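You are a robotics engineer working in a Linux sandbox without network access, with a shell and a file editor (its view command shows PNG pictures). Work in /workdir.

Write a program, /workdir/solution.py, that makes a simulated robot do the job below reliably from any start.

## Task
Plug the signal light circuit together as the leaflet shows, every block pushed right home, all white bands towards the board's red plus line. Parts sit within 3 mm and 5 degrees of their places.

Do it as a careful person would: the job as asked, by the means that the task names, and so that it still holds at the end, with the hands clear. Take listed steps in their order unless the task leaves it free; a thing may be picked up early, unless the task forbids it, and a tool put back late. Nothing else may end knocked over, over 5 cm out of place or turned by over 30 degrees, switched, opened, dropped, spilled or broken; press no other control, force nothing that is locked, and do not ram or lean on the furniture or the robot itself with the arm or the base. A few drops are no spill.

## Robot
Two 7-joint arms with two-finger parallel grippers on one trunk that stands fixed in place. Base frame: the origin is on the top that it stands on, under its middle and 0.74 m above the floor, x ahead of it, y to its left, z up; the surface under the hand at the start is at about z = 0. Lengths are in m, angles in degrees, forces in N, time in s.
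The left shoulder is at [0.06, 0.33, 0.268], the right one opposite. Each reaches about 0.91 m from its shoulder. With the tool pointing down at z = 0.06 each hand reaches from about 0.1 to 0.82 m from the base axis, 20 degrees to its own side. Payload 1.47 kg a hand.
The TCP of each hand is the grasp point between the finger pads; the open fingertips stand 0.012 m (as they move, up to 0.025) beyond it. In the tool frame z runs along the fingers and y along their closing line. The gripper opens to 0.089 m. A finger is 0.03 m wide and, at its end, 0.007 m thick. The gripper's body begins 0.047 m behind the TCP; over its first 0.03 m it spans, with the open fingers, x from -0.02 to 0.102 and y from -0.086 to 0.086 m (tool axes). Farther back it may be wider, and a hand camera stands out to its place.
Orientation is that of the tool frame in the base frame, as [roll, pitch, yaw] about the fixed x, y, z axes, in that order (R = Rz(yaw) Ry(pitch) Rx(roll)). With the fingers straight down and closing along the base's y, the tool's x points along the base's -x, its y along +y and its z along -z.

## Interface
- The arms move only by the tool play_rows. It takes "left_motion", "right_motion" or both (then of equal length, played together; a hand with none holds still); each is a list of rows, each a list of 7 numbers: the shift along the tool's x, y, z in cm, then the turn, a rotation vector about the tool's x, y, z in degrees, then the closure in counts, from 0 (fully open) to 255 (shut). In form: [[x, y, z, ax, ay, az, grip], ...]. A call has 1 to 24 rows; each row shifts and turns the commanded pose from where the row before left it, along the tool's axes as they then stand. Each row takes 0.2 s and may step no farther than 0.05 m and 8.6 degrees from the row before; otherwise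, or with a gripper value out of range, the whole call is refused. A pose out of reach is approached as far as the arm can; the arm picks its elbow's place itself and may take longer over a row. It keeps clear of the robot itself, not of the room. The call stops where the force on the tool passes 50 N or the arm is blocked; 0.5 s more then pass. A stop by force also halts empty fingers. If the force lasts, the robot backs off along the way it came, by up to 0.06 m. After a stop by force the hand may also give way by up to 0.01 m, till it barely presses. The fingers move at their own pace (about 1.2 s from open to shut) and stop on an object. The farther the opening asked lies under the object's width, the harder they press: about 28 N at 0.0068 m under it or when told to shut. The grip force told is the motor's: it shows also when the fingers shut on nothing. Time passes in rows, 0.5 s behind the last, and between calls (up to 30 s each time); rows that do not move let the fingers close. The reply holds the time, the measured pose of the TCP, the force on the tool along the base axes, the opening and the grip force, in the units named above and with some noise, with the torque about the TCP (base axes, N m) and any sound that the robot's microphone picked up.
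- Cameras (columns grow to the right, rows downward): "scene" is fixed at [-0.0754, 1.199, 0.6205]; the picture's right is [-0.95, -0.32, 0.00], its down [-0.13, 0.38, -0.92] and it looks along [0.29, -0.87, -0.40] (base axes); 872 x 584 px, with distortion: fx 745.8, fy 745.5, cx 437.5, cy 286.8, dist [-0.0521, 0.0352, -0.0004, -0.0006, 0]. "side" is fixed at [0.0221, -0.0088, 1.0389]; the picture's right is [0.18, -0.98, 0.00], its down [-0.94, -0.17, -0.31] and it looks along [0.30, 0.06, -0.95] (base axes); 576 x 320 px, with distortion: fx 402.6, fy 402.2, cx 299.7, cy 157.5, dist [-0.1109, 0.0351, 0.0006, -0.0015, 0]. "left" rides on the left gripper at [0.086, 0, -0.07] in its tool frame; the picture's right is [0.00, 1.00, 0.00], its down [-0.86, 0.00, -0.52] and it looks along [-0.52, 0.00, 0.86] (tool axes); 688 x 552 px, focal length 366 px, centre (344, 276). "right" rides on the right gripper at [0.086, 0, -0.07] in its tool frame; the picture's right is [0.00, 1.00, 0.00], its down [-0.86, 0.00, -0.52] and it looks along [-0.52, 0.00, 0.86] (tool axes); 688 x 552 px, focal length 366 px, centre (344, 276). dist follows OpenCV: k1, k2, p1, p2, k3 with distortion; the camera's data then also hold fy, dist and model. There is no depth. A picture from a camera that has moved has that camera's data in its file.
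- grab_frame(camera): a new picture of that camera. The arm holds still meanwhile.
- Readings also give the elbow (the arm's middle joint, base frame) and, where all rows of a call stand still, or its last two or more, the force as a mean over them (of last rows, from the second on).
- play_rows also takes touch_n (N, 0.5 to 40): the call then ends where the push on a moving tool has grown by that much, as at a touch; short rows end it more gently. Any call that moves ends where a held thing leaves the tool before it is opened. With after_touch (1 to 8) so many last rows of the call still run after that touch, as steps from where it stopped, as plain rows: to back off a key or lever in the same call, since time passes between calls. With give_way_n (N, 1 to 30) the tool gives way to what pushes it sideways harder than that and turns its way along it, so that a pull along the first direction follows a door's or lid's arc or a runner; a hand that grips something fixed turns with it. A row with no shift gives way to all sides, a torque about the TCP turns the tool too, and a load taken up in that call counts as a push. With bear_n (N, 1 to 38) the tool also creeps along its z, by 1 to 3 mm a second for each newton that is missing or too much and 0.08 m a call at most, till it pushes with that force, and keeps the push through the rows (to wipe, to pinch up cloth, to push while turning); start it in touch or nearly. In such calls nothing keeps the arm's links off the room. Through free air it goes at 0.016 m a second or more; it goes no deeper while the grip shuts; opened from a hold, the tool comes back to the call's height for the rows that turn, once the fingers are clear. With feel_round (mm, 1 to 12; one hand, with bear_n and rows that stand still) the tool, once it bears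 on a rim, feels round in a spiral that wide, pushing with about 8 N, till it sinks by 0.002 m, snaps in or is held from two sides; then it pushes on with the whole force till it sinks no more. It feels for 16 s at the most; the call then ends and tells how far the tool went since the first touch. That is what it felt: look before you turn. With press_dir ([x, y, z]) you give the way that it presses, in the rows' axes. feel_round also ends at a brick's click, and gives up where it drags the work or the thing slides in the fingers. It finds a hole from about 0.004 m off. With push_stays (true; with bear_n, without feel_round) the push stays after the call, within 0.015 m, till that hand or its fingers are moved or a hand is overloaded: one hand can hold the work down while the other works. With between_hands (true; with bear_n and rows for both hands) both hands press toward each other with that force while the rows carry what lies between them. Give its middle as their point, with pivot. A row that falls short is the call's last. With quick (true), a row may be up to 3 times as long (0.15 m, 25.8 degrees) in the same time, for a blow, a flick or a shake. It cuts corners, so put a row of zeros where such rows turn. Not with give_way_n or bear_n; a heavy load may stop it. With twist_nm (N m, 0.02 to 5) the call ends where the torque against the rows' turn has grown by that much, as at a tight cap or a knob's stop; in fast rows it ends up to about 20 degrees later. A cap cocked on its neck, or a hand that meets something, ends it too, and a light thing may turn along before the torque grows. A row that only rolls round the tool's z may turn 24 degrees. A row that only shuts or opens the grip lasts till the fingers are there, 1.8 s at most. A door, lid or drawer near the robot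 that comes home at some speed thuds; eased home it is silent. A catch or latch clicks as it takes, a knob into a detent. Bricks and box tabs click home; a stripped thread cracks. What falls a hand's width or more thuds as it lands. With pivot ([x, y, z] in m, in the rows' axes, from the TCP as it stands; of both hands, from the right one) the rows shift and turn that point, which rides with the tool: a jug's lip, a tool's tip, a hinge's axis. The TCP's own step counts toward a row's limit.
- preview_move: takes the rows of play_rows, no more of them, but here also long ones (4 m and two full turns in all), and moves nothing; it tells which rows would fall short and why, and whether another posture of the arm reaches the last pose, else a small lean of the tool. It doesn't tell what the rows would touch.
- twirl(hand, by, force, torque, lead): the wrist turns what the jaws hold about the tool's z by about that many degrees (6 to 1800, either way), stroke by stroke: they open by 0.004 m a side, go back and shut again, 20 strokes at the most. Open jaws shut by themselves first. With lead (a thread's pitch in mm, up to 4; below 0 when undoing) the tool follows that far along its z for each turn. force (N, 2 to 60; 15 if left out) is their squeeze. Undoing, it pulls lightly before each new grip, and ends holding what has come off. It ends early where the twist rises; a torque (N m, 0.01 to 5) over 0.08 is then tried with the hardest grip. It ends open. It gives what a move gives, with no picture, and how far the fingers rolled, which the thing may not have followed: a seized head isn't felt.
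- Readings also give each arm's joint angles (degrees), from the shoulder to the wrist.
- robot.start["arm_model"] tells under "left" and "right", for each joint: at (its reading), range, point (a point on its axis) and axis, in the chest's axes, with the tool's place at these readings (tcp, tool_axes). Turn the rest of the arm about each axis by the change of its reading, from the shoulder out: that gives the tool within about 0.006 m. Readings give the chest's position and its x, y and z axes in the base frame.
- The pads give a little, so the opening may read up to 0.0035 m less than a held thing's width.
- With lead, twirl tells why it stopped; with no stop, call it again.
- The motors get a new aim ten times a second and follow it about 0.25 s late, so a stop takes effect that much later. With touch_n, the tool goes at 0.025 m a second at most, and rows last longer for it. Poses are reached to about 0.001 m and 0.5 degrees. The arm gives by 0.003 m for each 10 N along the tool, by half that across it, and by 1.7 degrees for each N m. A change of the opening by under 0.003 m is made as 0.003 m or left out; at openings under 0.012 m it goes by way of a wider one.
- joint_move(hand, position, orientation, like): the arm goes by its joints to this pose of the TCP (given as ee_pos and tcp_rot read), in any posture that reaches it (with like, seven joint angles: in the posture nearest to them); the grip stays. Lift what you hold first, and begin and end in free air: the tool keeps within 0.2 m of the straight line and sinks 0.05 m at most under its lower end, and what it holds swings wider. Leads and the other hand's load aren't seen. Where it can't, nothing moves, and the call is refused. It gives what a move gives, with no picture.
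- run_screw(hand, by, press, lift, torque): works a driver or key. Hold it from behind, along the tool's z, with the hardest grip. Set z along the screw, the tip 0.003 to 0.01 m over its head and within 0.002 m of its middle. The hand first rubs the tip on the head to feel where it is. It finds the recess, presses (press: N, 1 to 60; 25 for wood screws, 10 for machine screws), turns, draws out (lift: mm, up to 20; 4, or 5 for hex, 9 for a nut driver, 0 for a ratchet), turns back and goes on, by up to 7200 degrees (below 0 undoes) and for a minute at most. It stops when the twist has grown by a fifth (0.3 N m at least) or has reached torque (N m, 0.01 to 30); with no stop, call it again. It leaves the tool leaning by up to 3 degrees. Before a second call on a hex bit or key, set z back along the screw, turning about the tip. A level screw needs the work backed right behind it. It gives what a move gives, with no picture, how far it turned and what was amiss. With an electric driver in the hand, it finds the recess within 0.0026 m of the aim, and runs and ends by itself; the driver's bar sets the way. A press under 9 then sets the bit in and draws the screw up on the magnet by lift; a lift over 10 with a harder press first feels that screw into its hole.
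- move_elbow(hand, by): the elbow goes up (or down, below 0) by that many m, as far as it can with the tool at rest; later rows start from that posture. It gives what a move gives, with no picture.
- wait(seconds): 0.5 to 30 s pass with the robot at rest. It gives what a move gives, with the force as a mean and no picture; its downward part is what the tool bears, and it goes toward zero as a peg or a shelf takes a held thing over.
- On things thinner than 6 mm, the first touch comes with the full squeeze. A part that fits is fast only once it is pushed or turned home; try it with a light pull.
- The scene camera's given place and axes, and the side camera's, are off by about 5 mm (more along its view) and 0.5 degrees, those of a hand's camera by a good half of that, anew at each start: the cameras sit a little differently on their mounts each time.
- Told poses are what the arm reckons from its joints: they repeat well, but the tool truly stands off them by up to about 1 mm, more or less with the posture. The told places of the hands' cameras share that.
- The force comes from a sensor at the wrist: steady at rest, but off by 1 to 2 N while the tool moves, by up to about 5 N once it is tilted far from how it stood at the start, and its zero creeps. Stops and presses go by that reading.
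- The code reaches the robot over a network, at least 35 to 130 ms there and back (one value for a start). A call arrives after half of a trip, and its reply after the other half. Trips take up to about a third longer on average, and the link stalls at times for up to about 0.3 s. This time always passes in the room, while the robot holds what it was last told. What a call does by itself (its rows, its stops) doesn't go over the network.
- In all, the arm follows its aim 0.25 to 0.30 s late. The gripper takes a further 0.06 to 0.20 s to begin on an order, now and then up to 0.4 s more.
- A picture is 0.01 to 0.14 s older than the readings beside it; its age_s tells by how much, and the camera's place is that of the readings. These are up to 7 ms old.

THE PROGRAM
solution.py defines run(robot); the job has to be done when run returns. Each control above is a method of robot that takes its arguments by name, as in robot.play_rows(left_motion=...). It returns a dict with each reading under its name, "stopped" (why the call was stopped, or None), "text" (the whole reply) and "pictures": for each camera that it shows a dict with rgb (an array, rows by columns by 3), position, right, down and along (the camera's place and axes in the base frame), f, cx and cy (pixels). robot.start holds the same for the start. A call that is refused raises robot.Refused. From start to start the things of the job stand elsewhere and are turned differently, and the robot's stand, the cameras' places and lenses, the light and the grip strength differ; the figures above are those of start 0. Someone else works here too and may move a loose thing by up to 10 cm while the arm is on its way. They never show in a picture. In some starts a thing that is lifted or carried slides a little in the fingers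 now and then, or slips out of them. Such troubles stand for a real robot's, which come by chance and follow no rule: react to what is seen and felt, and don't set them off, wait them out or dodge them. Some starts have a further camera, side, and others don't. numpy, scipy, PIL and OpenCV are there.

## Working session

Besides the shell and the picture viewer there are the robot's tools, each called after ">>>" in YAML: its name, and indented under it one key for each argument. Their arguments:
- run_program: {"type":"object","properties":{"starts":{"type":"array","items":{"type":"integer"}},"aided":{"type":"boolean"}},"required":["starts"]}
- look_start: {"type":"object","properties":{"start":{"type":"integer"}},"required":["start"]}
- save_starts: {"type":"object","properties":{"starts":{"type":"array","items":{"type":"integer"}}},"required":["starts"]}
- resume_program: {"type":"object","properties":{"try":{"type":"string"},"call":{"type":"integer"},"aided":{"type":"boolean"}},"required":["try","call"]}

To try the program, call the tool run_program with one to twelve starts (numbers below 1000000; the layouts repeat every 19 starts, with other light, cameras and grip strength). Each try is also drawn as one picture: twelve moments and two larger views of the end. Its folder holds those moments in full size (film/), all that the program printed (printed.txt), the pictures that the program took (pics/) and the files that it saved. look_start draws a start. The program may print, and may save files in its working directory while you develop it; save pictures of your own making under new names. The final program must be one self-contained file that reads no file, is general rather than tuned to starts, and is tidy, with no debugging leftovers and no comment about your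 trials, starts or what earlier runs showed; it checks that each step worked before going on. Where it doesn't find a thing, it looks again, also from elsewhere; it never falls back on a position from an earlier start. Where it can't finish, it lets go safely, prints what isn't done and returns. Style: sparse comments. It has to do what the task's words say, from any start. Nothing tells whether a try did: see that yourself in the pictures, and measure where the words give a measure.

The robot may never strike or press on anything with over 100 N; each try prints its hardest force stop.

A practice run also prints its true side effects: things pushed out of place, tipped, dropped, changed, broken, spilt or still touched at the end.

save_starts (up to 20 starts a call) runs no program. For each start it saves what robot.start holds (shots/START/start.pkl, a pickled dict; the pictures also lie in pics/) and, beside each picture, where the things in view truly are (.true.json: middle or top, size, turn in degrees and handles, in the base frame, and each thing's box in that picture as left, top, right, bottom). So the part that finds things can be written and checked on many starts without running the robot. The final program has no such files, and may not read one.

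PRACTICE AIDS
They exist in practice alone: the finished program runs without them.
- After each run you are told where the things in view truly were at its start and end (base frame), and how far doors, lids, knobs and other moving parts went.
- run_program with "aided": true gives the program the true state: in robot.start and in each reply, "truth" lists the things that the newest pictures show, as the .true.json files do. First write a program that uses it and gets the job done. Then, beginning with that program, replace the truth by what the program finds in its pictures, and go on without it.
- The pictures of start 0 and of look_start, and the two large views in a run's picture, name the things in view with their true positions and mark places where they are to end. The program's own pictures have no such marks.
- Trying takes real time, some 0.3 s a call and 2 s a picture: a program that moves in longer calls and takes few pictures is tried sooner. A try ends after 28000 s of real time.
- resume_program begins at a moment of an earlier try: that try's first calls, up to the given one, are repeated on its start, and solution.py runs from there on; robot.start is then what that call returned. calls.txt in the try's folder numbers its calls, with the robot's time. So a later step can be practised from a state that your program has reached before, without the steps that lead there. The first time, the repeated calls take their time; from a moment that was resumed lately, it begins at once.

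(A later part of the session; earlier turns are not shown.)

```bash
cd /workdir && cat src/30_shapes.py src/35_view.py
```

```text
# ---------------------------------------------------------------- what the things look like

# Hue (degrees), saturation and value: each range fades out over the margin that follows it.
# They hold for pictures that are scaled so that the bare board reads BOARD_GREY.
COLOURS = {"red": ((-15, 8, 6), (0.45, 1, 0.15), (45, 255, 20)),
           "orange": ((19, 34, 4), (0.60, 1, 0.10), (50, 255, 20)),
           "yellow": ((41, 60, 4), (0.62, 1, 0.10), (50, 255, 20)),
           "green": ((105, 160, 20), (0.35, 1, 0.15), (35, 255, 15)),
           "purple": ((265, 305, 15), (0.30, 1, 0.12), (35, 255, 15)),
           "sky": ((190, 216, 12), (0.22, 1, 0.14), (30, 255, 15)),
           "navy": ((205, 235, 12), (0.32, 1, 0.14), (35, 255, 15)),
           "beige": ((33, 52, 10), (0.22, 0.55, 0.10), (60, 255, 25)),
           "white": ((0, 360, 1), (0, 0.13, 0.09), (110, 255, 35)),
           "paper": ((0, 360, 1), (0, 0.22, 0.08), (70, 255, 25)),
           "black": ((0, 360, 1), (0, 0.22, 0.14), (0, 75, 25)),
           "metal": ((0, 360, 1), (0, 0.18, 0.10), (70, 255, 30))}
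CHANNEL = {name: k for k, name in enumerate(COLOURS)}
BOARD_GREY = 160
EDGE_WAYS = 8
BEVEL = 0.0004


class Shape:
    """Sample points on the faces and edges of a thing. A part is (colour, low, high, round axis), in mm."""

    def __init__(self, parts, step, mark=0):
        self.boxes = [Box(pose(), np.array(low) * MM, np.array(high) * MM) for _, low, high, _ in parts]
        centres = np.array([box.frame[:3, 3] for box in self.boxes])
        solids = np.array([box.half * (1 if axis is None else np.where(np.arange(3) == axis, 1, 0.75))
                           for box, (*_, axis) in zip(self.boxes, parts)])
        self.cores = np.stack([centres - solids + BEVEL, centres + solids - BEVEL], 1).astype(np.float32)
        rows = []
        for k, (box, (colour, *_, axis)) in enumerate(zip(self.boxes, parts)):
            pitch = min(step * MM, max(box.half.min(), 0.45 * step * MM))
            faces = self.box_faces(box.half, pitch) if axis is None else self.rod_faces(box.half, axis, pitch)
            groups = [(*face, CHANNEL[colour]) for face in faces]
            if axis is None:
                groups += [(*edge, -1) for edge in self.box_edges(box.half, 0.8 * step * MM)]
            rows += [np.c_[p + centres[k], np.broadcast_to(d, p.shape), np.tile((size, channel, k), (len(p), 1))]
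                     for p, d, size, channel in groups]
        rows = np.vstack(rows)
        rows = rows[(np.abs(rows[:, None, :3] - centres) >= solids).any(2).all(1)].astype(np.float32)
        self.points, self.ways, self.sizes = rows[:, :3], rows[:, 3:6], rows[:, 6]
        self.channel, self.part = rows[:, 7].astype(int), rows[:, 8].astype(int)
        self.edge = self.channel < 0
        self.points -= BEVEL * self.edge[:, None] * (1 - self.ways) * np.sign(self.points - centres[self.part])
        self.mark, self.mark_colour = mark, parts[mark][0]
        self.middle, self.mark_middle = centres[0], centres[mark]
        corners = np.vstack([box.corners() for box in self.boxes])
        self.bounds = Box(pose(), corners.min(0), corners.max(0))

    @staticmethod
    def cells(half, pitch):
        count = max(1, round(2 * half / pitch))
        return (np.arange(count) + 0.5) * 2 * half / count - half

    def box_faces(self, half, pitch):
        for axis, sign in itertools.product(range(3), (-1, 1)):
            points = grid(*[[sign * (h + 1e-4)] if a == axis else self.cells(h, pitch) for a, h in enumerate(half)])
            yield points, sign * np.eye(3)[axis], 4e6 * half.prod() / half[axis] / len(points)

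    def box_edges(self, half, pitch):
        for axis in range(3):
            along = self.cells(half[axis], pitch)
            points = grid(*[along if a == axis else [-h - 1e-4, h + 1e-4] for a, h in enumerate(half)])
            yield points, np.eye(3)[axis], min(2.5, half.min() / MM / 2) * 2 * half[axis] / MM / len(along)

    def rod_faces(self, half, axis, pitch):
        radius, along = half[axis - 1], self.cells(half[axis], pitch)
        count = max(6, round(2 * math.pi * radius / pitch))
        for angle in np.arange(count) * 2 * math.pi / count:
            normal = np.roll([0, math.cos(angle), math.sin(angle)], axis)
            area = 4e6 * math.pi * radius * half[axis] / count / len(along)
            yield radius * normal + np.outer(along, np.eye(3)[axis]), normal, area
        for points, normal, area in self.box_faces(half, pitch):
            if normal[axis]:
                yield points[np.linalg.norm(np.delete(points, axis, 1), axis=1) < radius], normal, area


def block_parts(kind):
    """The parts of a block and the one to look for; z = 0 under the body, the band towards +y."""
    colour, *_ = kind.split()
    paint = {"resistor": "beige", "link": "purple", "fuse": "white", "battery": "orange"}.get(
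        kind, "black" if "button" in kind else colour)
    height = 18 if kind == "battery" else 22
    parts = [(paint, (-10.5, -18, 0), (10.5, 18, height), None)]
    if kind == "battery":
        parts += [(paint, (-8.8, -16.3, 18), (8.8, 10.2, 64), None)]
    elif kind == "resistor":
        parts += [("sky", (-3.3, -9, 22.2), (3.3, 9, 28.8), 1)]
    elif kind == "fuse":
        parts += [("metal", (-3, -11.5, 22), (3, 11.5, 29), None)]
    elif kind == "link":
        parts += [("metal", (-1.6, -11, 26.8), (1.6, 11, 30), None)]
    elif "button" in kind:
        parts += [(colour, (-6.5, -6.5, 25), (6.5, 6.5, 29), 2), ("metal", (-8, -8, 22), (8, 8, 25), 2)]
    else:
        parts += [(colour, (-5, -5, 22), (5, 5, 35.7), 2)]
    if banded(kind):
        parts += [("white", (-10.7, 10.5, 0.36 * height), (10.7, 18.2, height + 0.2), None)]
    parts += [("metal", (-1.7, y - 1.7, -15), (1.7, y + 1.7, 0), None) for y in (-9.5, 9.5)]
    return parts, int(kind in ("resistor", "battery") or "button" in kind)


def banded(kind):
    return kind == "battery" or "light" in kind


# The leaflet's steps: which block goes where on the board, whose y points to the red line.
COLUMNS, ROWS = (-0.096, -0.026, 0.035, 0.096), (0.052, 0.0, -0.052)
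CIRCUIT = [(kind, (x, y))
           for x, colour in zip(COLUMNS[1:], ("green", "red", "yellow"))
           for kind, y in zip((colour + " light", "resistor", colour + " button"), ROWS)]
CIRCUIT += [(kind, (COLUMNS[0], y)) for kind, y in zip(("link", "fuse", "battery"), ROWS)]
KINDS = [kind for kind, _ in CIRCUIT]
BLOCKS = {kind: Shape(parts, 3.0, mark) for kind in KINDS for parts, mark in [block_parts(kind)]}

BOARD_TOP, RACK_TOP = 0.028, 0.022
RACK_SLOTS = grid((-0.032, 0.032), (-0.058, 0, 0.058))
# The frames of the board and the racks lie on their tops.
FIXTURES = {"board": Shape([("white", (-135, -100, -28), (135, 100, 0), None)], 7),
            "black": Shape([("black", (-64, -92, -22), (64, 92, 0), None)], 5),
            "navy": Shape([("navy", (-64, -92, -22), (64, 92, 0), None)], 5)}
PRINT_STEP = 0.0004
LANDMARKS = np.vstack([grid(COLUMNS, [y + d for y in ROWS for d in (-0.0095, 0.0095)]),
                       grid(COLUMNS, (-0.0798, 0.0798)), [(-0.118, 0.0798)]])


def print_darkness(x, y):
    """How dark the board's print is at these places on it."""
    def bar(cx, cy, wide, high):
        return np.maximum(np.abs(x - cx) - wide / 2, np.abs(y - cy) - high / 2)

    def ink(distance):
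        return np.clip(0.5 - distance / 0.0006, 0, 1)

    layers = [ink(bar(0, s * 0.0798, 0.193, 0.0023)) * 0.75 for s in (-1, 1)]
    layers += [ink(bar(-0.118, *size)) * 0.75
               for size in ((0.0798, 0.02, 0.004), (0.0798, 0.004, 0.02), (-0.0798, 0.02, 0.004))]
    for cx in COLUMNS:
        layers += [ink(bar(cx, s * cy, 0.0015, high)) * 0.8
                   for s in (-1, 1) for cy, high in ((0.0705, 0.018), (0.026, 0.033))]
        for cy in ROWS:
            layers += [ink(np.abs(bar(cx, cy, 0.0235, 0.0385)) - 0.0003) * 0.5]
            layers += [ink(np.hypot(x - cx, y - cy - d) - 0.0025) for d in (-0.0095, 0.0095)]
    return np.max(layers, 0).astype(np.float32)


def patch(centre, reach, step):
    """A square raster of points (x, y, 0) round the centre, y by rows."""
    side = np.arange(-round(reach / step), round(reach / step) + 1) * step
    x, y = np.meshgrid(centre[0] + side, centre[1] + side)
    return np.stack([x, y, 0 * x], -1)


PRINTS = [print_darkness(*patch(mark, 0.0068, PRINT_STEP)[..., :2].transpose(2, 0, 1)) for mark in LANDMARKS]


# ---------------------------------------------------------------- seeing

def colour_table():
    """For each 6-bit RGB value, how well it fits each colour."""
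    rgb = (grid(*[np.arange(64) * 4 + 2] * 3)[None] / 255).astype(np.float32)
    hue, saturation, value = cv2.cvtColor(rgb, cv2.COLOR_RGB2HSV)[0].T
    saturation, value = saturation * value / (value + 0.02), 255 * value
    table = []
    for (h0, h1, fade), *ranges in COLOURS.values():
        fit = np.clip(1 - (np.abs((hue - (h0 + h1) / 2 + 180) % 360 - 180) - (h1 - h0) / 2) / fade, 0, 1)
        for level, (low, high, fade) in zip((saturation, value), ranges):
            fit *= np.clip(1 - np.maximum(low - level, level - high) / fade, 0, 1)
        table.append((255 * fit).astype(np.uint8))
    return np.array(table)


COLOUR_TABLE = colour_table()


def blocked(points, eye, low, high):
    """Which points a box hides from the eye; all in the box's axes."""
    ray = 1 / (eye - points + 1e-9)
    a, b = (low - points) * ray, (high - points) * ray
    enter, leave = np.minimum(a, b).max(-1), np.maximum(a, b).min(-1)
    return (leave > np.maximum(enter, 0)) & (enter < 1)


class View:
    """A picture of a hand's camera, as maps of colour fit, colour evidence and edge evidence."""

    def __init__(self, picture, arm, screens=()):
        self.arm, self.screens = arm, list(screens)
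        self.told, self.opening = arm.pose @ arm.mount, arm.width
        self.f, self.centre = float(picture["f"]), np.array([picture["cx"], picture["cy"]], np.float32) - 0.5
        self.picture = picture["rgb"]
        self.height, self.width = self.picture.shape[:2]
        self.develop()

    def develop(self):
        """Apply what is known of the camera. The maps are large, so they are made only when needed."""
        self.balanced = cv2.GaussianBlur((self.picture * self.arm.gains).clip(0, 255).astype(np.uint8), (0, 0), 0.6)
        self.grey, self.open = self.balanced[..., 1].copy(), self.past_fingers()
        for name in ("fits", "maps"):
            vars(self).pop(name, None)

    @cached_property
    def fits(self):
        r, g, b = (self.balanced.astype(np.int32) >> 2).transpose(2, 0, 1)
        return COLOUR_TABLE.take(r * 4096 + g * 64 + b, 1) * self.open

    @cached_property
    def maps(self):
        return np.array([(127.5 * layer * self.open + 128).clip(0, 255).astype(np.uint8) for layer in self.layers()])

    def colour(self, name):
        """How well each pixel fits the colour, from -1 to 1."""
        return self.fits[CHANNEL[name]].astype(np.float32) / 127.5 - 1

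    def ink(self):
        """How much of a thin dark mark there is round each pixel, whatever the colour of the light."""
        ground = cv2.morphologyEx(self.grey, cv2.MORPH_CLOSE, np.ones((9, 9)))
        return cv2.GaussianBlur(np.minimum((ground - self.grey) / (ground + np.float32(20)), 0.4), (0, 0), 2)

    def layers(self):
        around = (int(self.f * 0.08 / max(self.told[2, 3] - 0.02, 0.1)),) * 2
        share = cv2.blur(self.open.astype(np.float32), around) + 1e-3
        for fit in self.fits:
            fit = fit.astype(np.float32) / 255
            yield fit - 0.4 - 0.6 * cv2.blur(fit, around) / share
        light = np.log(cv2.GaussianBlur(self.balanced.astype(np.float32), (0, 0), 0.6) + 25)
        dx, dy = (cv2.Sobel(light, -1, *way, scale=1 / 8) for way in ((1, 0), (0, 1)))
        xx, xy, yy = (cv2.transform(a * b, np.full((1, 3), 1 / 3)) for a, b in ((dx, dx), (dx, dy), (dy, dy)))
        for angle in np.arange(EDGE_WAYS) * math.pi / EDGE_WAYS:
            c, s = math.cos(angle), math.sin(angle)
            along, across = c * c * xx + 2 * c * s * xy + s * s * yy, s * s * xx - 2 * c * s * xy + c * c * yy
            strength = np.sqrt(np.maximum(across - 2 * along, 0))
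            yield 1.25 * strength / (strength + 0.035) - 0.25

    @property
    def pose(self):
        return self.told @ self.arm.camera_error

    def past_fingers(self):
        mask = np.zeros((self.height, self.width), np.uint8)
        mask[2:-22, 2:-2] = 1
        eye = inverse(self.arm.mount @ self.arm.camera_error)
        for box in gripper_boxes(self.opening)[:10]:
            points = apply(eye, box.skin(0.01))
            corners = self.pixels(points[points[:, 2] > 0.02])
            if len(corners):
                hull = cv2.convexHull(corners.astype(np.int32))
                cv2.fillConvexPoly(mask, hull, 0)
                cv2.polylines(mask, [hull], True, 0, 5)
        return mask

    def pixels(self, seen):
        return seen[..., :2] * (self.f / np.maximum(seen[..., 2:], 1e-3)) + self.centre

    def project(self, points):
        return self.pixels(apply(inverse(self.pose), points))

    def ray(self, pixel):
        return self.pose[:3, :3] @ np.r_[(pixel - self.centre) / self.f, 1]

    def sample(self, stack, pixels, channel=0):
        u = pixels[..., 0].clip(0, self.width - 1)
        v = pixels[..., 1].clip(0, self.height - 1) + self.height * channel
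        u, v = (np.atleast_2d(a).astype(np.float32) for a in (u, v))
        return cv2.remap(stack.reshape(-1, self.width), u, v, cv2.INTER_LINEAR).reshape(pixels.shape[:-1])

    def shows(self, points, screens=()):
        """Which of these points the picture shows, past the fingers and the boxes."""
        seen = self.sample(self.open, self.project(points)) > 0
        for box in [*self.screens, *screens]:
            local = inverse(box.frame)
            seen &= ~blocked(apply(local, points), apply(local, self.pose[None, :3, 3]), MM - box.half, box.half - MM)
        return seen

    def sight(self, shape, poses, pick=slice(None)):
        """For each pose, the weight of the shape's points in the picture and the map to read for them."""
        relative = (inverse(self.pose) @ poses).astype(np.float32)
        eye = inverse(relative)[:, None, :3, 3]
        points, ways, edge = shape.points[pick], shape.ways[pick], shape.edge[pick]
        back = eye - points
        facing = (back * ways).sum(-1) / np.sqrt((back * back).sum(-1))
        weight = shape.sizes[pick] * np.where(edge, np.sqrt(np.maximum(1 - facing ** 2, 0)), np.maximum(facing, 0))
        for low, high in shape.cores[:2]:
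            weight *= ~blocked(points, eye, low, high)
        run = self.pixels(apply(relative, points + MM * ways)) - self.pixels(apply(relative, points))
        way = np.round(np.arctan2(run[..., 1], run[..., 0]) * EDGE_WAYS / math.pi).astype(int) % EDGE_WAYS
        return weight, np.where(edge, len(COLOURS) + way, shape.channel[pick])

    def evidence(self, points, poses, channel):
        pixels = self.pixels(apply((inverse(self.pose) @ poses).astype(np.float32), points))
        return (self.sample(self.maps, pixels, channel).astype(np.float32) - 128) / 127.5

    def clear_of(self, board, mark, screens):
        return self.shows(apply(board, patch(mark, 0.006, 0.006).reshape(-1, 3)), screens).all()

    def landmarks(self, board, reach, screens=()):
        """The board's printed marks that are found within reach of their places, and their pixels."""
        found = []
        for mark, template in zip(LANDMARKS, PRINTS):
            area = apply(board, patch(mark, 0.0068 + reach, PRINT_STEP))
            if not self.clear_of(board, mark, screens):
                continue
            match = cv2.matchTemplate(-self.sample(self.grey, self.project(area)).astype(np.float32),
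                                      template, cv2.TM_CCOEFF_NORMED)
            _, best, _, (u, v) = cv2.minMaxLoc(match)
            if best > 0.75 and 0 < min(u, v) and max(u, v) < len(match) - 1:
                peak = [k + (a - c) / (2 * (a - 2 * b + c) - 1e-9)
                        for k, (a, b, c) in ((u, match[v, u - 1:u + 2]), (v, match[v - 1:v + 2, u]))]
                place = np.r_[mark + (np.array(peak) - (len(match) - 1) / 2) * PRINT_STEP, 0]
                found.append((*mark, 0, *self.project(apply(board, place[None]))[0]))
        return np.array(found).reshape(-1, 5)


def exposed(shape, view, T, screens):
    weight, channel = (a[0] for a in view.sight(shape, T[None]))
    whole = weight.sum()
    keep = np.flatnonzero(weight > 0)
    keep = keep[view.shows(apply(T, shape.points[keep]), screens)]
    return keep, weight[keep], channel[keep], whole


def refine(shape, views, T, spread, axes=None, screens=(), rounds=6, count=120, faces=1.0):
    """The pose near T that fits the pictures best. The spread, in mm and degrees, is 0 for what stays."""
    random = np.random.default_rng(1)
    pivot = pose(apply(T, shape.middle[None])[0], axes)
    scale = np.asarray(spread) * np.repeat([MM, math.pi / 180], 3)
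    mean, width = np.zeros(6), np.eye(6)
    for k in range(rounds):
        if k % 3 == 0:
            seen = [(view, *exposed(shape, view, pivot @ twist(mean * scale) @ inverse(pivot) @ T, screens))
                    for view in views]
        steps = mean + np.vstack([np.zeros(6), random.normal(size=(count, 6)) @ width])
        poses = pivot @ twist(steps * scale) @ inverse(pivot) @ T
        scores = -2.0 * (steps ** 2 * (scale > 0)).sum(1)
        for view, keep, weight, channel, _ in seen:
            if len(keep):
                evidence = view.evidence(shape.points[keep], poses, channel)
                scores += evidence @ np.where(shape.edge[keep], weight, faces * weight)
        best = steps[np.argsort(-scores)[:count // 10]]
        mean = np.average(best, 0, np.linspace(1, 0.2, len(best)))
        width = np.linalg.cholesky(np.cov(best.T) + 0.15 * width.T @ width + 1e-6 * np.eye(6)).T
    return pivot @ twist(mean * scale) @ inverse(pivot) @ T


class Match:
    """How well a shape at a pose agrees with pictures."""

    def __init__(self, shape, views, T, screens=()):
        self.pose, self.score, self.shown = T, 0.0, 0.0
        sums, weights = np.zeros((2, len(shape.boxes) + 1))
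        for view in views:
            keep, weight, channel, whole = exposed(shape, view, T, screens)
            if not len(keep):
                continue
            evidence = view.evidence(shape.points[keep], T[None], channel)[0]
            fit = view.sample(view.fits, view.project(apply(T, shape.points[keep])), shape.channel[keep].clip(0)) / 255
            group = np.where(shape.edge[keep], len(shape.boxes), shape.part[keep])
            sums += np.bincount(group, weight * np.where(shape.edge[keep], evidence, fit), len(sums))
            weights += np.bincount(group, weight, len(sums))
            self.score += float(evidence @ weight)
            self.shown += weight.sum() / whole
        self.edges = sums[-1] / (weights[-1] + 1e-6)
        self.body, self.mark = (sums[[0, shape.mark]] + 8) / (weights[[0, shape.mark]] + 16)
        self.rate = self.score / (weights.sum() + 1e-6)

    @property
    def likely(self):
        return self.shown > 0.5 and self.mark > 0.25 and (self.edges > 0.24 and self.body > 0.4
                                                          or self.edges > 0.4 and self.body > 0.2)

    @property
    def fair(self):
        """Enough for a block that is expected there: glare or shade may dull one of its colours."""
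        dull, bright = sorted((self.body, self.mark))
        return self.likely or self.shown > 0.5 and bright > 0.4 and self.edges > (0.33 if dull > 0.1 else 0.4)

    @property
    def sure(self):
        return self.likely and self.edges > 0.36 and self.body > 0.65 and self.mark > 0.38
```

```bash
cd /workdir && cat src/40_world.py
```

```text
# ---------------------------------------------------------------- where things are

MAP_STEP = 0.003
MAP = patch((0.3, 0), 0.6, MAP_STEP)[:, 100:-95]
# A block at rest: upright, on either side or on either end.
RESTS = np.array([flat_pose(0, 0, z, yaw) @ turn(axis, angle) for yaw in range(0, 360, 15) for axis, angle, z in
                  (("x", 0, 0), ("y", 90, 0.0105), ("y", -90, 0.0105), ("x", 90, 0.018), ("x", -90, 0.018))])


def mosaic(views, height, colour=None):
    """The mean fit to the colour, or else the ink, at each place of the map at this height; 0 where unseen."""
    total, count = np.zeros((2,) + MAP.shape[:2], np.float32)
    for view in views:
        pixels = view.project(MAP + (0, 0, height))
        seen = view.sample(view.open, pixels)
        total += seen * view.sample(view.colour(colour) if colour else view.ink(), pixels)
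        count += seen
    return total / np.maximum(count, 1)


def slab_pattern(half, rim=0.018):
    """A high rectangle with a low rim round it."""
    out = (np.abs(patch((0, 0), math.hypot(*half) + rim, MAP_STEP)[..., :2]) - half).max(-1)
    return (2.0 * (out < 0) - (out < rim)).astype(np.float32)


def print_pattern():
    x, y, _ = patch((0, 0), 0.162, MAP_STEP / 3).transpose(2, 0, 1)
    ink, inside = cv2.GaussianBlur(print_darkness(x, y), (0, 0), 2.5), (np.abs(x) < 0.131) & (np.abs(y) < 0.096)
    return ((ink - ink[inside].mean()) * inside)[::3, ::3]


def find_pattern(field, pattern, height, yaws):
    """The pose at which the pattern agrees best with the field."""
    best, middle = (-np.inf, None), (len(pattern) // 2,) * 2
    for yaw in yaws:
        turned = cv2.warpAffine(pattern, cv2.getRotationMatrix2D(middle, -yaw, 1), pattern.shape)
        _, score, _, (u, v) = cv2.minMaxLoc(cv2.filter2D(field, -1, turned, borderType=cv2.BORDER_CONSTANT))
        best = max(best, (score, flat_pose(*MAP[v, u, :2], height, yaw)), key=lambda b: b[0])
    return best[1]


def over(T, half, points, margin=0.0):
    return (np.abs(apply(inverse(T), points)[..., :2]) < half[:2] + margin).all(-1)


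def pictures_of(views, point):
    """The pictures that show the point, nearest first."""
    around = point + grid(*[(-0.008, 0.008)] * 3)
    return sorted((view for view in views if view.shows(around).any()),
                  key=lambda view: np.linalg.norm(view.pose[:3, 3] - point) + 0.3 * (1 - view.shows(around).mean()))


def print_misses(found, board):
    return np.concatenate([(view.project(apply(board, marks[:, :3])) - marks[:, 3:]).ravel() for view, marks in found])


class Block:
    def __init__(self, kind, T):
        self.kind, self.shape, self.pose = kind, BLOCKS[kind], T
        self.slot, self.home = None, False

    @property
    def middle(self):
        return apply(self.pose, self.shape.middle[None])[0]

    def boxes(self):
        return [box.moved(self.pose) for box in self.shape.boxes]

    def balls(self, T):
        return np.array([[*(T @ box.frame)[:3, 3], np.linalg.norm(box.half) * 0.9] for box in self.shape.boxes])


class World:
    """What is known of the board, the racks, the leaflet and the blocks."""

    def __init__(self):
        self.fixtures, self.leaflet, self.blocks, self.held = {}, None, [], []

    @property
    def board(self):
        return self.fixtures["board"]

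    def fixture_boxes(self):
        return [FIXTURES[name].boxes[0].moved(T) for name, T in self.fixtures.items()]

    def leaflet_box(self):
        return Box(self.leaflet @ turn("y", 30), (-0.003, -0.22, 0), (0.1, 0.22, 0.31))

    def obstacles(self, but=None):
        if self.leaflet is None:
            return [Box(shift(0.40) @ turn("y", 30), (0, -1, 0), (0.2, 1, 0.31))]
        return [self.leaflet_box(), *self.fixture_boxes(),
                *(block.shape.bounds.moved(block.pose) for block in self.blocks if block is not but)]

    def surroundings(self, point, but=None):
        """All that fingers could meet near this point."""
        near = [block for block in self.blocks if block is not but and np.linalg.norm(block.middle - point) < 0.16]
        boxes = [box for box in (*self.fixture_boxes(), *ROOM, *STAND, *FEET) if box.distance(point) < 0.2]
        return [self.leaflet_box(), *boxes, *(box for block in near for box in block.boxes())]

    def walls(self, point, but):
        """The surroundings of a block's middle, without what it lies on."""
        return [box for box in self.surroundings(point, but) if box.corners()[:, 2].max() > point[2] - 0.007]

    def move_board(self, T):
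        for block in self.blocks:
            if block.slot is not None:
                block.pose = T @ inverse(self.board) @ block.pose
        self.fixtures["board"] = T

    def track_board(self, views, screens=()):
        """Fit the board's pose to its printed marks. Returns whether the board is about where it was."""
        screens, begin = [*screens, *self.screens()], self.board
        expected = sum(view.clear_of(begin, mark, screens) for view in views for mark in LANDMARKS)
        found = [(view, view.landmarks(begin, 0.005, screens)) for view in views]

        def moved(x):
            return begin @ flat_pose(x[0] * MM, x[1] * MM, 0, x[2])

        def misses(x):
            return np.r_[x * (0.7, 0.7, 3), print_misses(found, moved(x))]

        x = least_squares(misses, np.zeros(3), loss="soft_l1").x
        if (np.abs(misses(x)[3:]) < 2).sum() / 2 < 0.4 * expected - 1:
            return False
        self.move_board(moved(x))
        return True

    def screens(self, but=None):
        return self.fixture_boxes() + [box for block in self.blocks if block is not but for box in block.boxes()[:2]]

    def find_board(self, views):
        T = find_pattern(mosaic(views, BOARD_TOP), print_pattern(), BOARD_TOP, range(0, 360, 2))
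        line = grid(np.linspace(-0.125, 0.095, 60), np.linspace(0.072, 0.087, 10), [0])

        def red_line(T):
            return sum(view.sample(view.fits, view.project(apply(T, line)), CHANNEL["red"]).mean() for view in views)

        T = max(T, T @ turn("z", 180), key=red_line)
        if sum(len(view.landmarks(T, 0.007)) for view in views) < 8:
            return False
        self.move_board(T)
        return True

    def find_racks(self, views):
        for colour in ("black", "navy"):
            shape = FIXTURES[colour]
            pattern = slab_pattern(shape.boxes[0].half[:2])
            T = find_pattern(mosaic(views, RACK_TOP, colour), pattern, RACK_TOP, range(0, 180, 4))
            self.fixtures[colour] = refine(shape, views, T, (4, 4, 0, 0, 0, 2))

    def find_leaflet(self, views):
        field = mosaic(views, 0, "paper")
        for name, T in self.fixtures.items():
            field[over(T, FIXTURES[name].boxes[0].half, MAP, 0.012)] = -0.3
        field[MAP[..., 0] < 0.33] = -1
        self.leaflet = find_pattern(field, slab_pattern((0.05, 0.21), 0.025), 0, range(-30, 31, 2)) @ shift(-0.05)

    def calibrate(self, views):
        """Fit the board's pose and the cameras' mounts to the printed marks. Returns whether they agree."""
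        arms = list({view.arm.name: view.arm for view in views}.values())
        spread = np.array([0.003, 0.003, 0.006, 0.006, 0.006, 0.006])
        begin = self.board

        def assume(x):
            self.fixtures["board"] = begin @ flat_pose(x[0] * MM, x[1] * MM, 0, x[2])
            for arm, error in zip(arms, x[3:].reshape(-1, 6)):
                arm.camera_error = twist(error * spread)

        def misses(x):
            assume(x)
            return np.r_[x[3:], print_misses(found, self.board)]

        x = np.zeros(3 + 6 * len(arms))
        for reach in (0.008, 0.003):
            found = [(view, view.landmarks(self.board, reach, self.screens())) for view in views]
            x = least_squares(misses, x, loss="soft_l1").x
            assume(x)
        near = [view.arm for view, marks in found if len(marks) >= 6 and view.told[2, 3] < 0.25]
        if min(near.count(arm) for arm in arms) < 2 or np.median(np.abs(print_misses(found, self.board))) > 0.6:
            assume(0 * x)
            return False
        self.balance(views)
        return True

    def balance(self, views):
        """Set each camera's gains so that the bare board reads grey."""
        blank = apply(self.board, grid((-0.061, 0.005, 0.066), np.linspace(-0.07, 0.07, 15), [0]))
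        for arm in {view.arm for view in views}:
            greys = np.vstack([view.picture[tuple(view.project(blank[view.shows(blank)]).astype(int).T[::-1])]
                               for view in views if view.arm is arm])
            if len(greys):
                arm.gains = BOARD_GREY / np.median(greys, 0)
        for view in views:
            view.develop()

    def supports(self):
        return [(None, None)] + [(T, FIXTURES[name].boxes[0].half) for name, T in self.fixtures.items()]

    def missing(self, kind):
        return KINDS.count(kind) - sum(block.kind == kind for block in self.blocks + self.held)

    def spare(self, kind):
        return [block for block in self.blocks if block.kind == kind and not block.slot]

    def at(self, slot):
        return next((block for block in self.blocks if block.slot == slot), None)

    def done(self, slot):
        return self.at(slot) is not None and self.at(slot).home

    def in_the_way(self, slot):
        room = Box(self.board @ shift(*slot), (-0.024, -0.02, 0), (0.024, 0.02, 0.06))
        return [block for block in self.blocks
                if not block.slot and box_gaps(block.pose[None], block.shape.boxes, [room]).min() < 0]

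    def in_reach(self, point):
        x, y = point[0], abs(point[1])
        return (0 < x < 0.62 and y < 0.55 and math.hypot(x - 0.06, y - 0.33) > 0.07
                and self.leaflet_box().distance(point * (1, 1, 0) + (0, 0, 0.002)) > 0)

    def rest_poses(self, shape, view, pixel):
        """Poses at rest in which the block's mark would show at this pixel."""
        marks = apply(RESTS, shape.mark_middle[None])[:, 0]
        eye, ray, found = view.pose[:3, 3], view.ray(pixel), []
        for top, half in self.supports():
            lift = np.where(RESTS[:, 2, 2] > 0.5, 0.018, 0) if top is None else top[2, 3]
            placed = RESTS.copy()
            placed[:, :3, 3] += eye + np.outer((marks[:, 2] + lift - eye[2]) / ray[2], ray) - marks
            middles = apply(placed, shape.middle[None])[:, 0]
            if top is None:
                borne = ~np.any([over(*support, middles, -0.004) for support in self.supports()[1:]], 0)
            else:
                borne = over(top, half, middles)
            found += list(placed[borne])
        return np.array(found)

    def spots(self, shape, views):
        """Pictures and pixels at which the mark of such a block may show, best first."""
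        found, channel = [], CHANNEL[shape.mark_colour]
        for view in views:
            size = view.f * 0.55 * np.median(shape.boxes[shape.mark].half) / (view.pose[2, 3] - 0.02)
            inner, outer = (cv2.blur(cv2.blur(view.fits[channel], (k, k)), (k, k)).astype(np.float32)
                            for k in (int(2.5 * size) | 1, int(9 * size) | 1))
            field = cv2.GaussianBlur(inner - 1.3 * outer, (0, 0), 1.5)
            v, u = np.nonzero((field == cv2.dilate(field, np.ones((int(5 * size) | 1,) * 2))) & (field > 30))
            found += [(field[y, x], view, np.array([x, y], float)) for x, y in zip(u, v)]
        return [(view, pixel) for _, view, pixel in sorted(found, key=lambda f: -f[0]) if view.ray(pixel)[2] < -0.3]

    def best_rest(self, shape, views, poses):
        """The best fit that can be reached from these poses by sliding and turning on the level."""
        screens, pick = self.screens(), slice(None, None, 3)
        step = 0.5 * np.median(shape.boxes[shape.mark].half)
        nudges = np.array([shift(*nudge) for nudge in step * grid((-1, 0, 1), (-1, 0, 1))])
        poses, scores = nudges[:, None] @ poses, 0
        for view in views:
            weight, channel = view.sight(shape, poses[4], pick)
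            scores += np.array([(weight * view.evidence(shape.points[pick], row, channel)).sum(1) for row in poses])
        starts = [poses[scores[:, k].argmax(), k] for k in np.argsort(-scores.max(0))[:5]]
        if max(Match(shape, views, T, screens).edges for T in starts[:3]) < 0.08:
            return None
        matches = [Match(shape, views, refine(shape, views, T, (2, 2, 0, 0, 0, 6), None, screens, 3, 60), screens)
                   for T in starts]
        T = max(matches, key=lambda m: m.score).pose
        return self.settle(shape, views, T, screens)

    def settle(self, shape, views, T, screens):
        """Fit a loose block, and let it lean where several pictures agree that it does."""
        level = Match(shape, views, refine(shape, views, T, (1.5, 1.5, 0, 0, 0, 4), None, screens), screens)
        if level.shown < 1.5 or level.edges < 0.15:
            return level
        free = Match(shape, views, refine(shape, views, level.pose, (2, 2, 2.5, 6, 6, 3), None, screens, 9), screens)
        hooked = T[2, 2] > 0.7 and T[2, 3] < RACK_TOP - MM
        return free if hooked or free.score > level.score * 1.15 and gap(free.pose, level.pose)[1] > 5 else level

    def standing(self, kind, views):
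        """Matches for such a block in the racks and in its own places on the board."""
        shape, screens = BLOCKS[kind], self.screens()
        places = [self.fixtures[rack] @ shift(x, y) for rack in ("black", "navy") for x, y in RACK_SLOTS]
        for T in places + [self.board @ shift(*slot) for wanted, slot in CIRCUIT if wanted == kind]:
            near = pictures_of(views, T[:3, 3] + (0, 0, 0.02))[:4]
            match = max((Match(shape, near, T @ turn("z", flip), screens) for flip in (0, 180)[:1 + banded(kind)]),
                        key=lambda m: m.score)
            if match.mark > 0.25 and match.body > 0.2:
                fitted = refine(shape, near, match.pose, (1, 1, 0, 0, 0, 0), None, screens, 4)
                match = Match(shape, near, fitted, screens)
                if match.sure or T[2, 3] < BOARD_TOP - MM:
                    yield match

    def slot_of(self, block):
        """The place in the circuit that the block stands in, if any."""
        for kind, slot in CIRCUIT:
            distance, angle = gap(self.board @ shift(*slot), block.pose)
            if kind == block.kind and distance < 0.003 and (angle < 5 or angle > 175 and not banded(kind)):
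                return slot
        return None

    def loose(self, kind, views):
        shape, wanted = BLOCKS[kind], self.missing(kind)
        taken, tries = [box for block in self.blocks for box in block.boxes()[:2]], 0
        for view, pixel in self.spots(shape, views):
            ray = view.ray(pixel)
            line = view.pose[:3, 3] + np.outer((np.linspace(0.01, 0.05, 9) - view.pose[2, 3]) / ray[2], ray)
            if not self.in_reach(line[0]) or any(box.distance(line).min() < 0.002 for box in taken):
                continue
            poses = self.rest_poses(shape, view, pixel)
            near = [view] + [other for other in pictures_of(views, line[2]) if other is not view][:3]
            match, tries = self.best_rest(shape, near, poses) if len(poses) else None, tries + 1
            if match and match.likely:
                yield match
                if match.sure:
                    taken += Block(kind, match.pose).boxes()[:2]
                    wanted -= 1
            if wanted == 0 or tries > 20:
                return

    def find_blocks(self, views):
        """Add the blocks that are not known and that these pictures show."""
        for search in (self.standing, self.loose):
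            found = [(match, kind) for kind in BLOCKS if self.missing(kind) for match in search(kind, views)]
            for match, kind in sorted(found, key=lambda f: -f[0].rate):
                block = Block(kind, match.pose)
                if (match.likely and self.missing(kind)
                        and all(np.linalg.norm(other.middle - block.middle) > 0.017 for other in self.blocks)):
                    block.slot = self.slot_of(block)
                    self.blocks.append(block)

    def find_again(self, view, block):
        """Fit a block at rest to one near picture. Returns False if it should show there and does not."""
        shape, screens = block.shape, self.screens(block)

        def fit(T):
            return Match(shape, [view], refine(shape, [view], T, (1.5, 1.5, 0, 0, 0, 3), None, screens), screens)

        match = fit(block.pose)
        if not match.sure:
            wide = fit(refine(shape, [view], block.pose, (5, 5, 0, 0, 0, 10), None, screens, 6, 240, faces=0.5))
            match = max(match, wide, key=lambda m: m.edges)
        if match.fair:
            turned = Match(shape, [view], match.pose @ turn("z", 180), screens)
            block.pose = (turned if banded(block.kind) and turned.rate > match.rate + 0.02 else match).pose
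        return match.fair or Match(shape, [view], block.pose, screens).shown < 0.5

    def seat_height(self, views, block):
        """How far a plugged block stands above the board, or None if it does not show."""
        shape, screens = block.shape, self.screens(block)
        match = Match(shape, views, refine(shape, views, block.pose, (0, 0, 2.5, 0, 0, 0), None, screens), screens)
        return match.pose[2, 3] - BOARD_TOP if match.fair else None
```

```bash
cd /workdir && cat src/50_grips.py
```

```text
# ---------------------------------------------------------------- choosing how to take a block

# The tool's pose is in the block's frame. A block is held to "plug" it in, to "pass" it on or to "shift" it.
Grip = namedtuple("Grip", "cost use tool width opening")
Pick = namedtuple("Pick", "cost arm block grip way")
USE_COST = {"plug": 0.0, "pass": 1.5, "shift": 4.0}
AWKWARD = 3.8


def contact(shape, axis):
    """The width of a block along this axis, and the points of its middle plane behind which pads can bear."""
    body = shape.boxes[0]
    if axis == 2:
        level = shape.bounds.frame[2, 3]
        return 2 * shape.bounds.half[2], np.array([(x, y, level) for x in (-0.002, 0.002) for y in (-0.0115, 0.0115)])
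    spans = [[0] if a == axis else np.linspace(-h, h, 9) * 0.9 for a, h in enumerate(body.half)]
    return 2 * body.half[axis], grid(*spans) + shape.middle


def face_grip(flip):
    """The plain grip from above, on the two broad faces."""
    return Grip(0.0, "plug", shift(z=0.004 + tip_depth(0.021)) @ turn("z", 90 + flip) @ TOOL_DOWN, 0.021, 0.033)


def end_grip(T):
    """The plain grip from above on the two ends of a lying block, with the camera over the pins."""
    side = np.sign(T[2, 0])
    axes = np.array([(0, 0, -1), (0, -side, 0), (-side, 0, 0)]).T
    return Grip(0.0, "pass", pose((side * 0.017, 0, 0.008), axes), 0.036, 0.048)


def leaves_room(tools, least=0.0015):
    """Which grips on a block's ends leave room for the other hand's face grip."""
    taker = face_grip(0)
    return gripper_gap(tools, 0.036, [box.moved(taker.tool) for box in gripper_boxes(taker.opening)]) > least


def grips(block, boxes):
    """For each way in which the open fingers get round the block, the best grip."""
    up, found = block.pose[2, :3], []
    for axis, angle, flip in itertools.product(range(3), range(0, 360, 15), (1, -1)):
        across = flip * np.eye(3)[axis]
        along = np.roll([0, math.cos(math.radians(angle)), math.sin(math.radians(angle))], axis)
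        lean = math.degrees(math.acos(np.clip(-along @ up, -1, 1)))
        if lean > 50 or abs(up[axis]) > 0.6:
            continue
        axes = np.array([np.cross(across, along), across, along]).T
        width, points = contact(block.shape, axis)
        ends = points.mean(0) + grid(np.arange(-15, 16, 3), [0], (13, 10, 7, 5, 2, -1, -4)) * MM @ axes.T
        tools = np.array([pose(end - along * tip_depth(width), axes) for end in ends])
        on_pad = (points - ends[:, None]) @ axes
        share = ((np.abs(on_pad[..., 0]) < 0.0145) & (on_pad[..., 2] < -0.0005)).mean(1)
        cost = 1 - share + 0.3 * (lean / 30) ** 2 + 15 * np.abs(on_pad[..., 0].mean(1))
        use, usable = "shift", share > (0.99 if axis == 2 else 0.22)
        if axis < 2 and along[2] < -0.7:
            use, cost = "plug", cost + 3 * (1 + along[2]) + 1.2 * axis
            usable &= ends[:, 2] - 0.015 * abs(axes[2, 0]) > 0.0035
        elif axis == 1 and axes[2, 0] < -0.8 and along[2] > -0.3:
            use = "pass"
            usable &= leaves_room(tools)
        tools, options = tools[usable], []
        for margin, extra in ((0.006, 0), (0.004, 0.05), (0.0025, 0.5)) if len(tools) else ():
            opening = min(width + 2 * margin, FULL_WIDTH)
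            room = np.minimum(*(gripper_gap(block.pose @ tools, w, boxes) for w in (opening, width + 0.005)))
            total = np.where(room > 0.0014, cost[usable] + extra + 300 * np.maximum(0, 0.0024 - room), np.inf)
            options.append(Grip(total.min() + USE_COST[use], use, tools[total.argmin()], width, opening))
        found += sorted((grip for grip in options if np.isfinite(grip.cost)), key=lambda grip: grip.cost)[:1]
    return found


def presses(block):
    """Poses of the shut fingertips on the back of a lying block, the flat ones first."""
    back = flat_pose(*block.middle + (0, 0, 0.0105), math.degrees(math.atan2(*block.pose[1::-1, 1])))
    leans = [turn(axis, sign * lean) @ pose(sign * np.array(edge)) for lean in (15, 30, 40) for sign in (1, -1)
             for axis, edge in (("x", (0, 0.007, 0)), ("y", (-0.015, 0, 0)))]
    for lean, along, heading in itertools.product([pose(), *leans], (0, 0.005, -0.005), (0, 180, 90, 270)):
        yield back @ shift(along) @ turn("z", heading) @ lean @ shift(z=tip_depth(0)) @ TOOL_DOWN


def raised(tool, load=None):
    """The pose straight above, at which the fingers and what they hold can travel."""
    balls = gripper_balls(0.03) if load is None else np.vstack([gripper_balls(0.03), load])
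    return shift(z=max(0.02, TRAVEL_HEIGHT - (apply(tool, balls[:, :3])[:, 2] - balls[:, 3]).min())) @ tool


def cheapest(options):
    return min((option for option in options if option), key=lambda option: option[0], default=None)


class Planner:
    def __init__(self, mover, world):
        self.mover, self.world = mover, world
        self.arms = list(mover.arms.values())
        self.tried = []

    def doubt(self, tool):
        """A pose of the tool that has been tried in vain counts as dearer."""
        return 1.5 * sum(gap(tool, T)[0] < 0.01 and gap(tool, T)[1] < 10 for T in self.tried)

    def way_in(self, arm, tool, opening):
        near = tool @ shift(z=-0.03)
        return self.mover.reach(arm, [raised(near), near, tool], opening)

    def way_down(self, arm, block, tool, width, places):
        """The cost and the way of putting the block at the easiest of these places, and that place."""
        load, options = block.balls(inverse(tool)), []
        for T in places:
            if gripper_gap((T @ tool)[None], width + 0.008, self.world.surroundings(T[:3, 3], block))[0] > 0.0005:
                way = self.mover.reach(arm, [raised(T @ tool, load), T @ tool], width, load)
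                options.append(way and (way.cost + self.doubt(T @ tool), way, T))
        return cheapest(options)

    def seats(self, block, slot):
        return [self.world.board @ flat_pose(*slot, 0, flip) for flip in ((0,) if banded(block.kind) else (0, 180))]

    def pick(self, blocks, slot, uses=tuple(USE_COST)):
        """The cheapest of all ways to take one of these blocks."""
        options = [(grip.cost + self.doubt(block.pose @ grip.tool), block, grip) for block in blocks
                   for grip in grips(block, self.world.surroundings(block.middle)) if grip.use in uses]
        best = None
        for (cost, block, grip), arm in itertools.product(sorted(options, key=lambda option: option[0]), self.arms):
            if best and cost > best.cost:
                break
            way = self.way_in(arm, block.pose @ grip.tool, grip.opening)
            if way and grip.use == "plug":
                then = self.way_down(arm, block, grip.tool, grip.width, self.seats(block, slot))
            elif way and grip.use == "shift":
                then = self.free_spot(arm, block, grip.tool, grip.width, block.pose)
            else:
                then = way and (0.0,)
            best = cheapest([best, then and Pick(cost + way.cost + then[0], arm, block, grip, way)])
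        return best

    def passable(self, block, T):
        """Whether a block that lay at T could be taken by its ends."""
        grip = end_grip(T)
        ways = (self.way_in(arm, T @ grip.tool, grip.opening) for arm in self.arms)
        return (gripper_gap((T @ grip.tool)[None], grip.opening, self.world.walls(T[:3, 3], block))[0] > 0.003
                and any(way and way.cost < 1 for way in ways))

    def slides(self, block, walls, turns):
        """Free straight paths, as moves of the whole, that take a lying block to where it is passable; best first."""
        middle, grip = block.middle, end_grip(block.pose)
        steps = grid(*[np.arange(-11, 12) * 0.014] * 2, [0], [0], [0], np.radians(turns))
        for top, half in self.world.supports()[1:]:
            if over(top, half, middle[None])[0]:
                steps = steps[over(top, half, middle + steps[:, :3], -0.012)]
        room = gripper_gap(pose(middle) @ twist(steps) @ pose(-middle) @ block.pose @ grip.tool, grip.opening, walls)
        effort = np.linalg.norm(steps * (1, 1, 0, 0, 0, 0.06), axis=1) + 6 * np.maximum(0, 0.010 - room)
        for k in np.argsort(effort):
            path = pose(middle) @ twist(np.linspace(0, steps[k], 12)) @ pose(-middle)
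            if room[k] > 0.003 and steps[k].any():
                gaps = box_gaps(path @ block.pose, block.shape.boxes, walls).min(1)
                if gaps.min() > min(gaps[0] - 0.0005, 0.002) and self.passable(block, path[-1] @ block.pose):
                    yield path

    def drag(self, block):
        """An arm and its way that slide a lying block into the open by the fingertips on its back."""
        if abs(block.pose[2, 0]) < 0.97:
            return None
        walls = self.world.walls(block.middle, block)
        tools = [tool for tool in presses(block) if gripper_gap(tool[None], 0, walls)[0] > 0.002]
        tools.sort(key=self.doubt)
        options = ((arm, tool, self.mover.reach(arm, [raised(tool), tool], 0)) for tool in tools for arm in self.arms)
        options = list(itertools.islice((option for option in options if option[2]), 12))
        upright = any(tool[2, 2] < -0.99 for _, tool, _ in options)
        paths = self.slides(block, walls, (0, -20, 20, -40, 40) if upright else (0,))
        for path in itertools.islice(paths, 12 if options else 0):
            best = None
            for rank, (arm, tool, way) in enumerate(options):
                if (path[-1, 0, 0] > 0.99 or tool[2, 2] < -0.99) and gripper_gap(path @ tool, 0, walls).min() > 0.002:
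                    way = self.mover.reach(arm, [*way.poses, *(path[3::4] @ tool)], 0)
                    best = cheapest([best, way and Pick(way.cost + 0.1 * rank, arm, block, None, way)])
            if best:
                return best
        return None

    def free_spot(self, arm, block, tool, width, T):
        """Where to lay a block that is now at T. One held by its faces is stood on its pins, to tip over."""
        others = [*self.world.obstacles(block), *STAND, *FEET]
        upright = abs(tool[0, 1]) > 0.7
        rests = RESTS[(np.abs(RESTS[:, 2, 2 if upright else 0]) > 0.9) & ((RESTS @ tool)[:, 2, 2] < -0.6)]
        spots = grid(np.arange(0.15, 0.43, 0.02), np.arange(-0.36, 0.37, 0.02), [0.01])
        spots = spots[np.min([box.distance(spots) for box in others], 0) > 0.042]
        places = np.array([shift(x, y) @ rest for x, y, _ in spots for rest in rests]).reshape(-1, 4, 4)
        if not len(places):
            return None
        fingers = np.vstack([box.corners() for box in gripper_boxes(width)[:6:5]])
        places[:, 2, 3] -= np.minimum(apply(places, block.shape.bounds.corners())[..., 2].min(1),
                                      apply(places @ tool, fingers)[..., 2].min(1) - 0.002)
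        places = places[box_gaps(places, [block.shape.bounds], others)[:, 0] > 0.022]
        turned = np.linalg.norm(places[:, :3, :3] - T[:3, :3], axis=(1, 2))
        effort = 5 * np.linalg.norm(places[:, :3, 3] - T[:3, 3], axis=1) + 0.1 * turned + 3 * np.abs(places[:, 1, 3])
        for place in places[np.argsort(effort)][:90:3]:
            down = self.way_down(arm, block, tool, width, [place])
            if down and (upright or self.passable(block, place)):
                return down
        return None

    def meeting(self, giver, tool, takes):
        """Where the hands meet in a V: cost, the giver's way, the taker's way and which of these grips it uses."""
        taker, side, best = self.mover.other(giver), SIDE[giver.name], None
        for x, z, tilt, yaw in ((0.32, 0.22, 45, 0), (0.30, 0.24, 30, 0), (0.28, 0.26, 45, 25), (0.28, 0.26, 45, -25)):
            T = flat_pose(x, 0, z, yaw) @ turn("x", side * tilt) @ turn("z", -90 * side * np.sign(tool[0, 2]))
            give = self.mover.reach(giver, [T @ tool, T @ tool @ shift(z=-0.07)], 0.046)
            for grip in takes if give else ():
                poses = [T @ grip.tool @ shift(z=-back) for back in (0.075, 0.03, 0)]
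                take = self.mover.reach(taker, poses, grip.opening)
                cost = grip.cost + give.cost + self.doubt(T @ tool)
                best = cheapest([best, take and (cost + take.cost, give, take, grip)])
            if best and best[0] < 1.5:
                break
        return best

    def passing(self, giver, slot):
        taker, block, takes = self.mover.other(giver), giver.block, []
        for grip in (face_grip(0), face_grip(180)):
            then = self.way_down(taker, block, grip.tool, grip.width, self.seats(block, slot))
            takes += [grip._replace(cost=then[0])] if then else []
        return self.meeting(giver, inverse(giver.hold), takes)

    def showing(self, holder):
        return self.meeting(self.mover.other(holder), end_grip(turn("y", -90)).tool, [face_grip(0), face_grip(180)])
```

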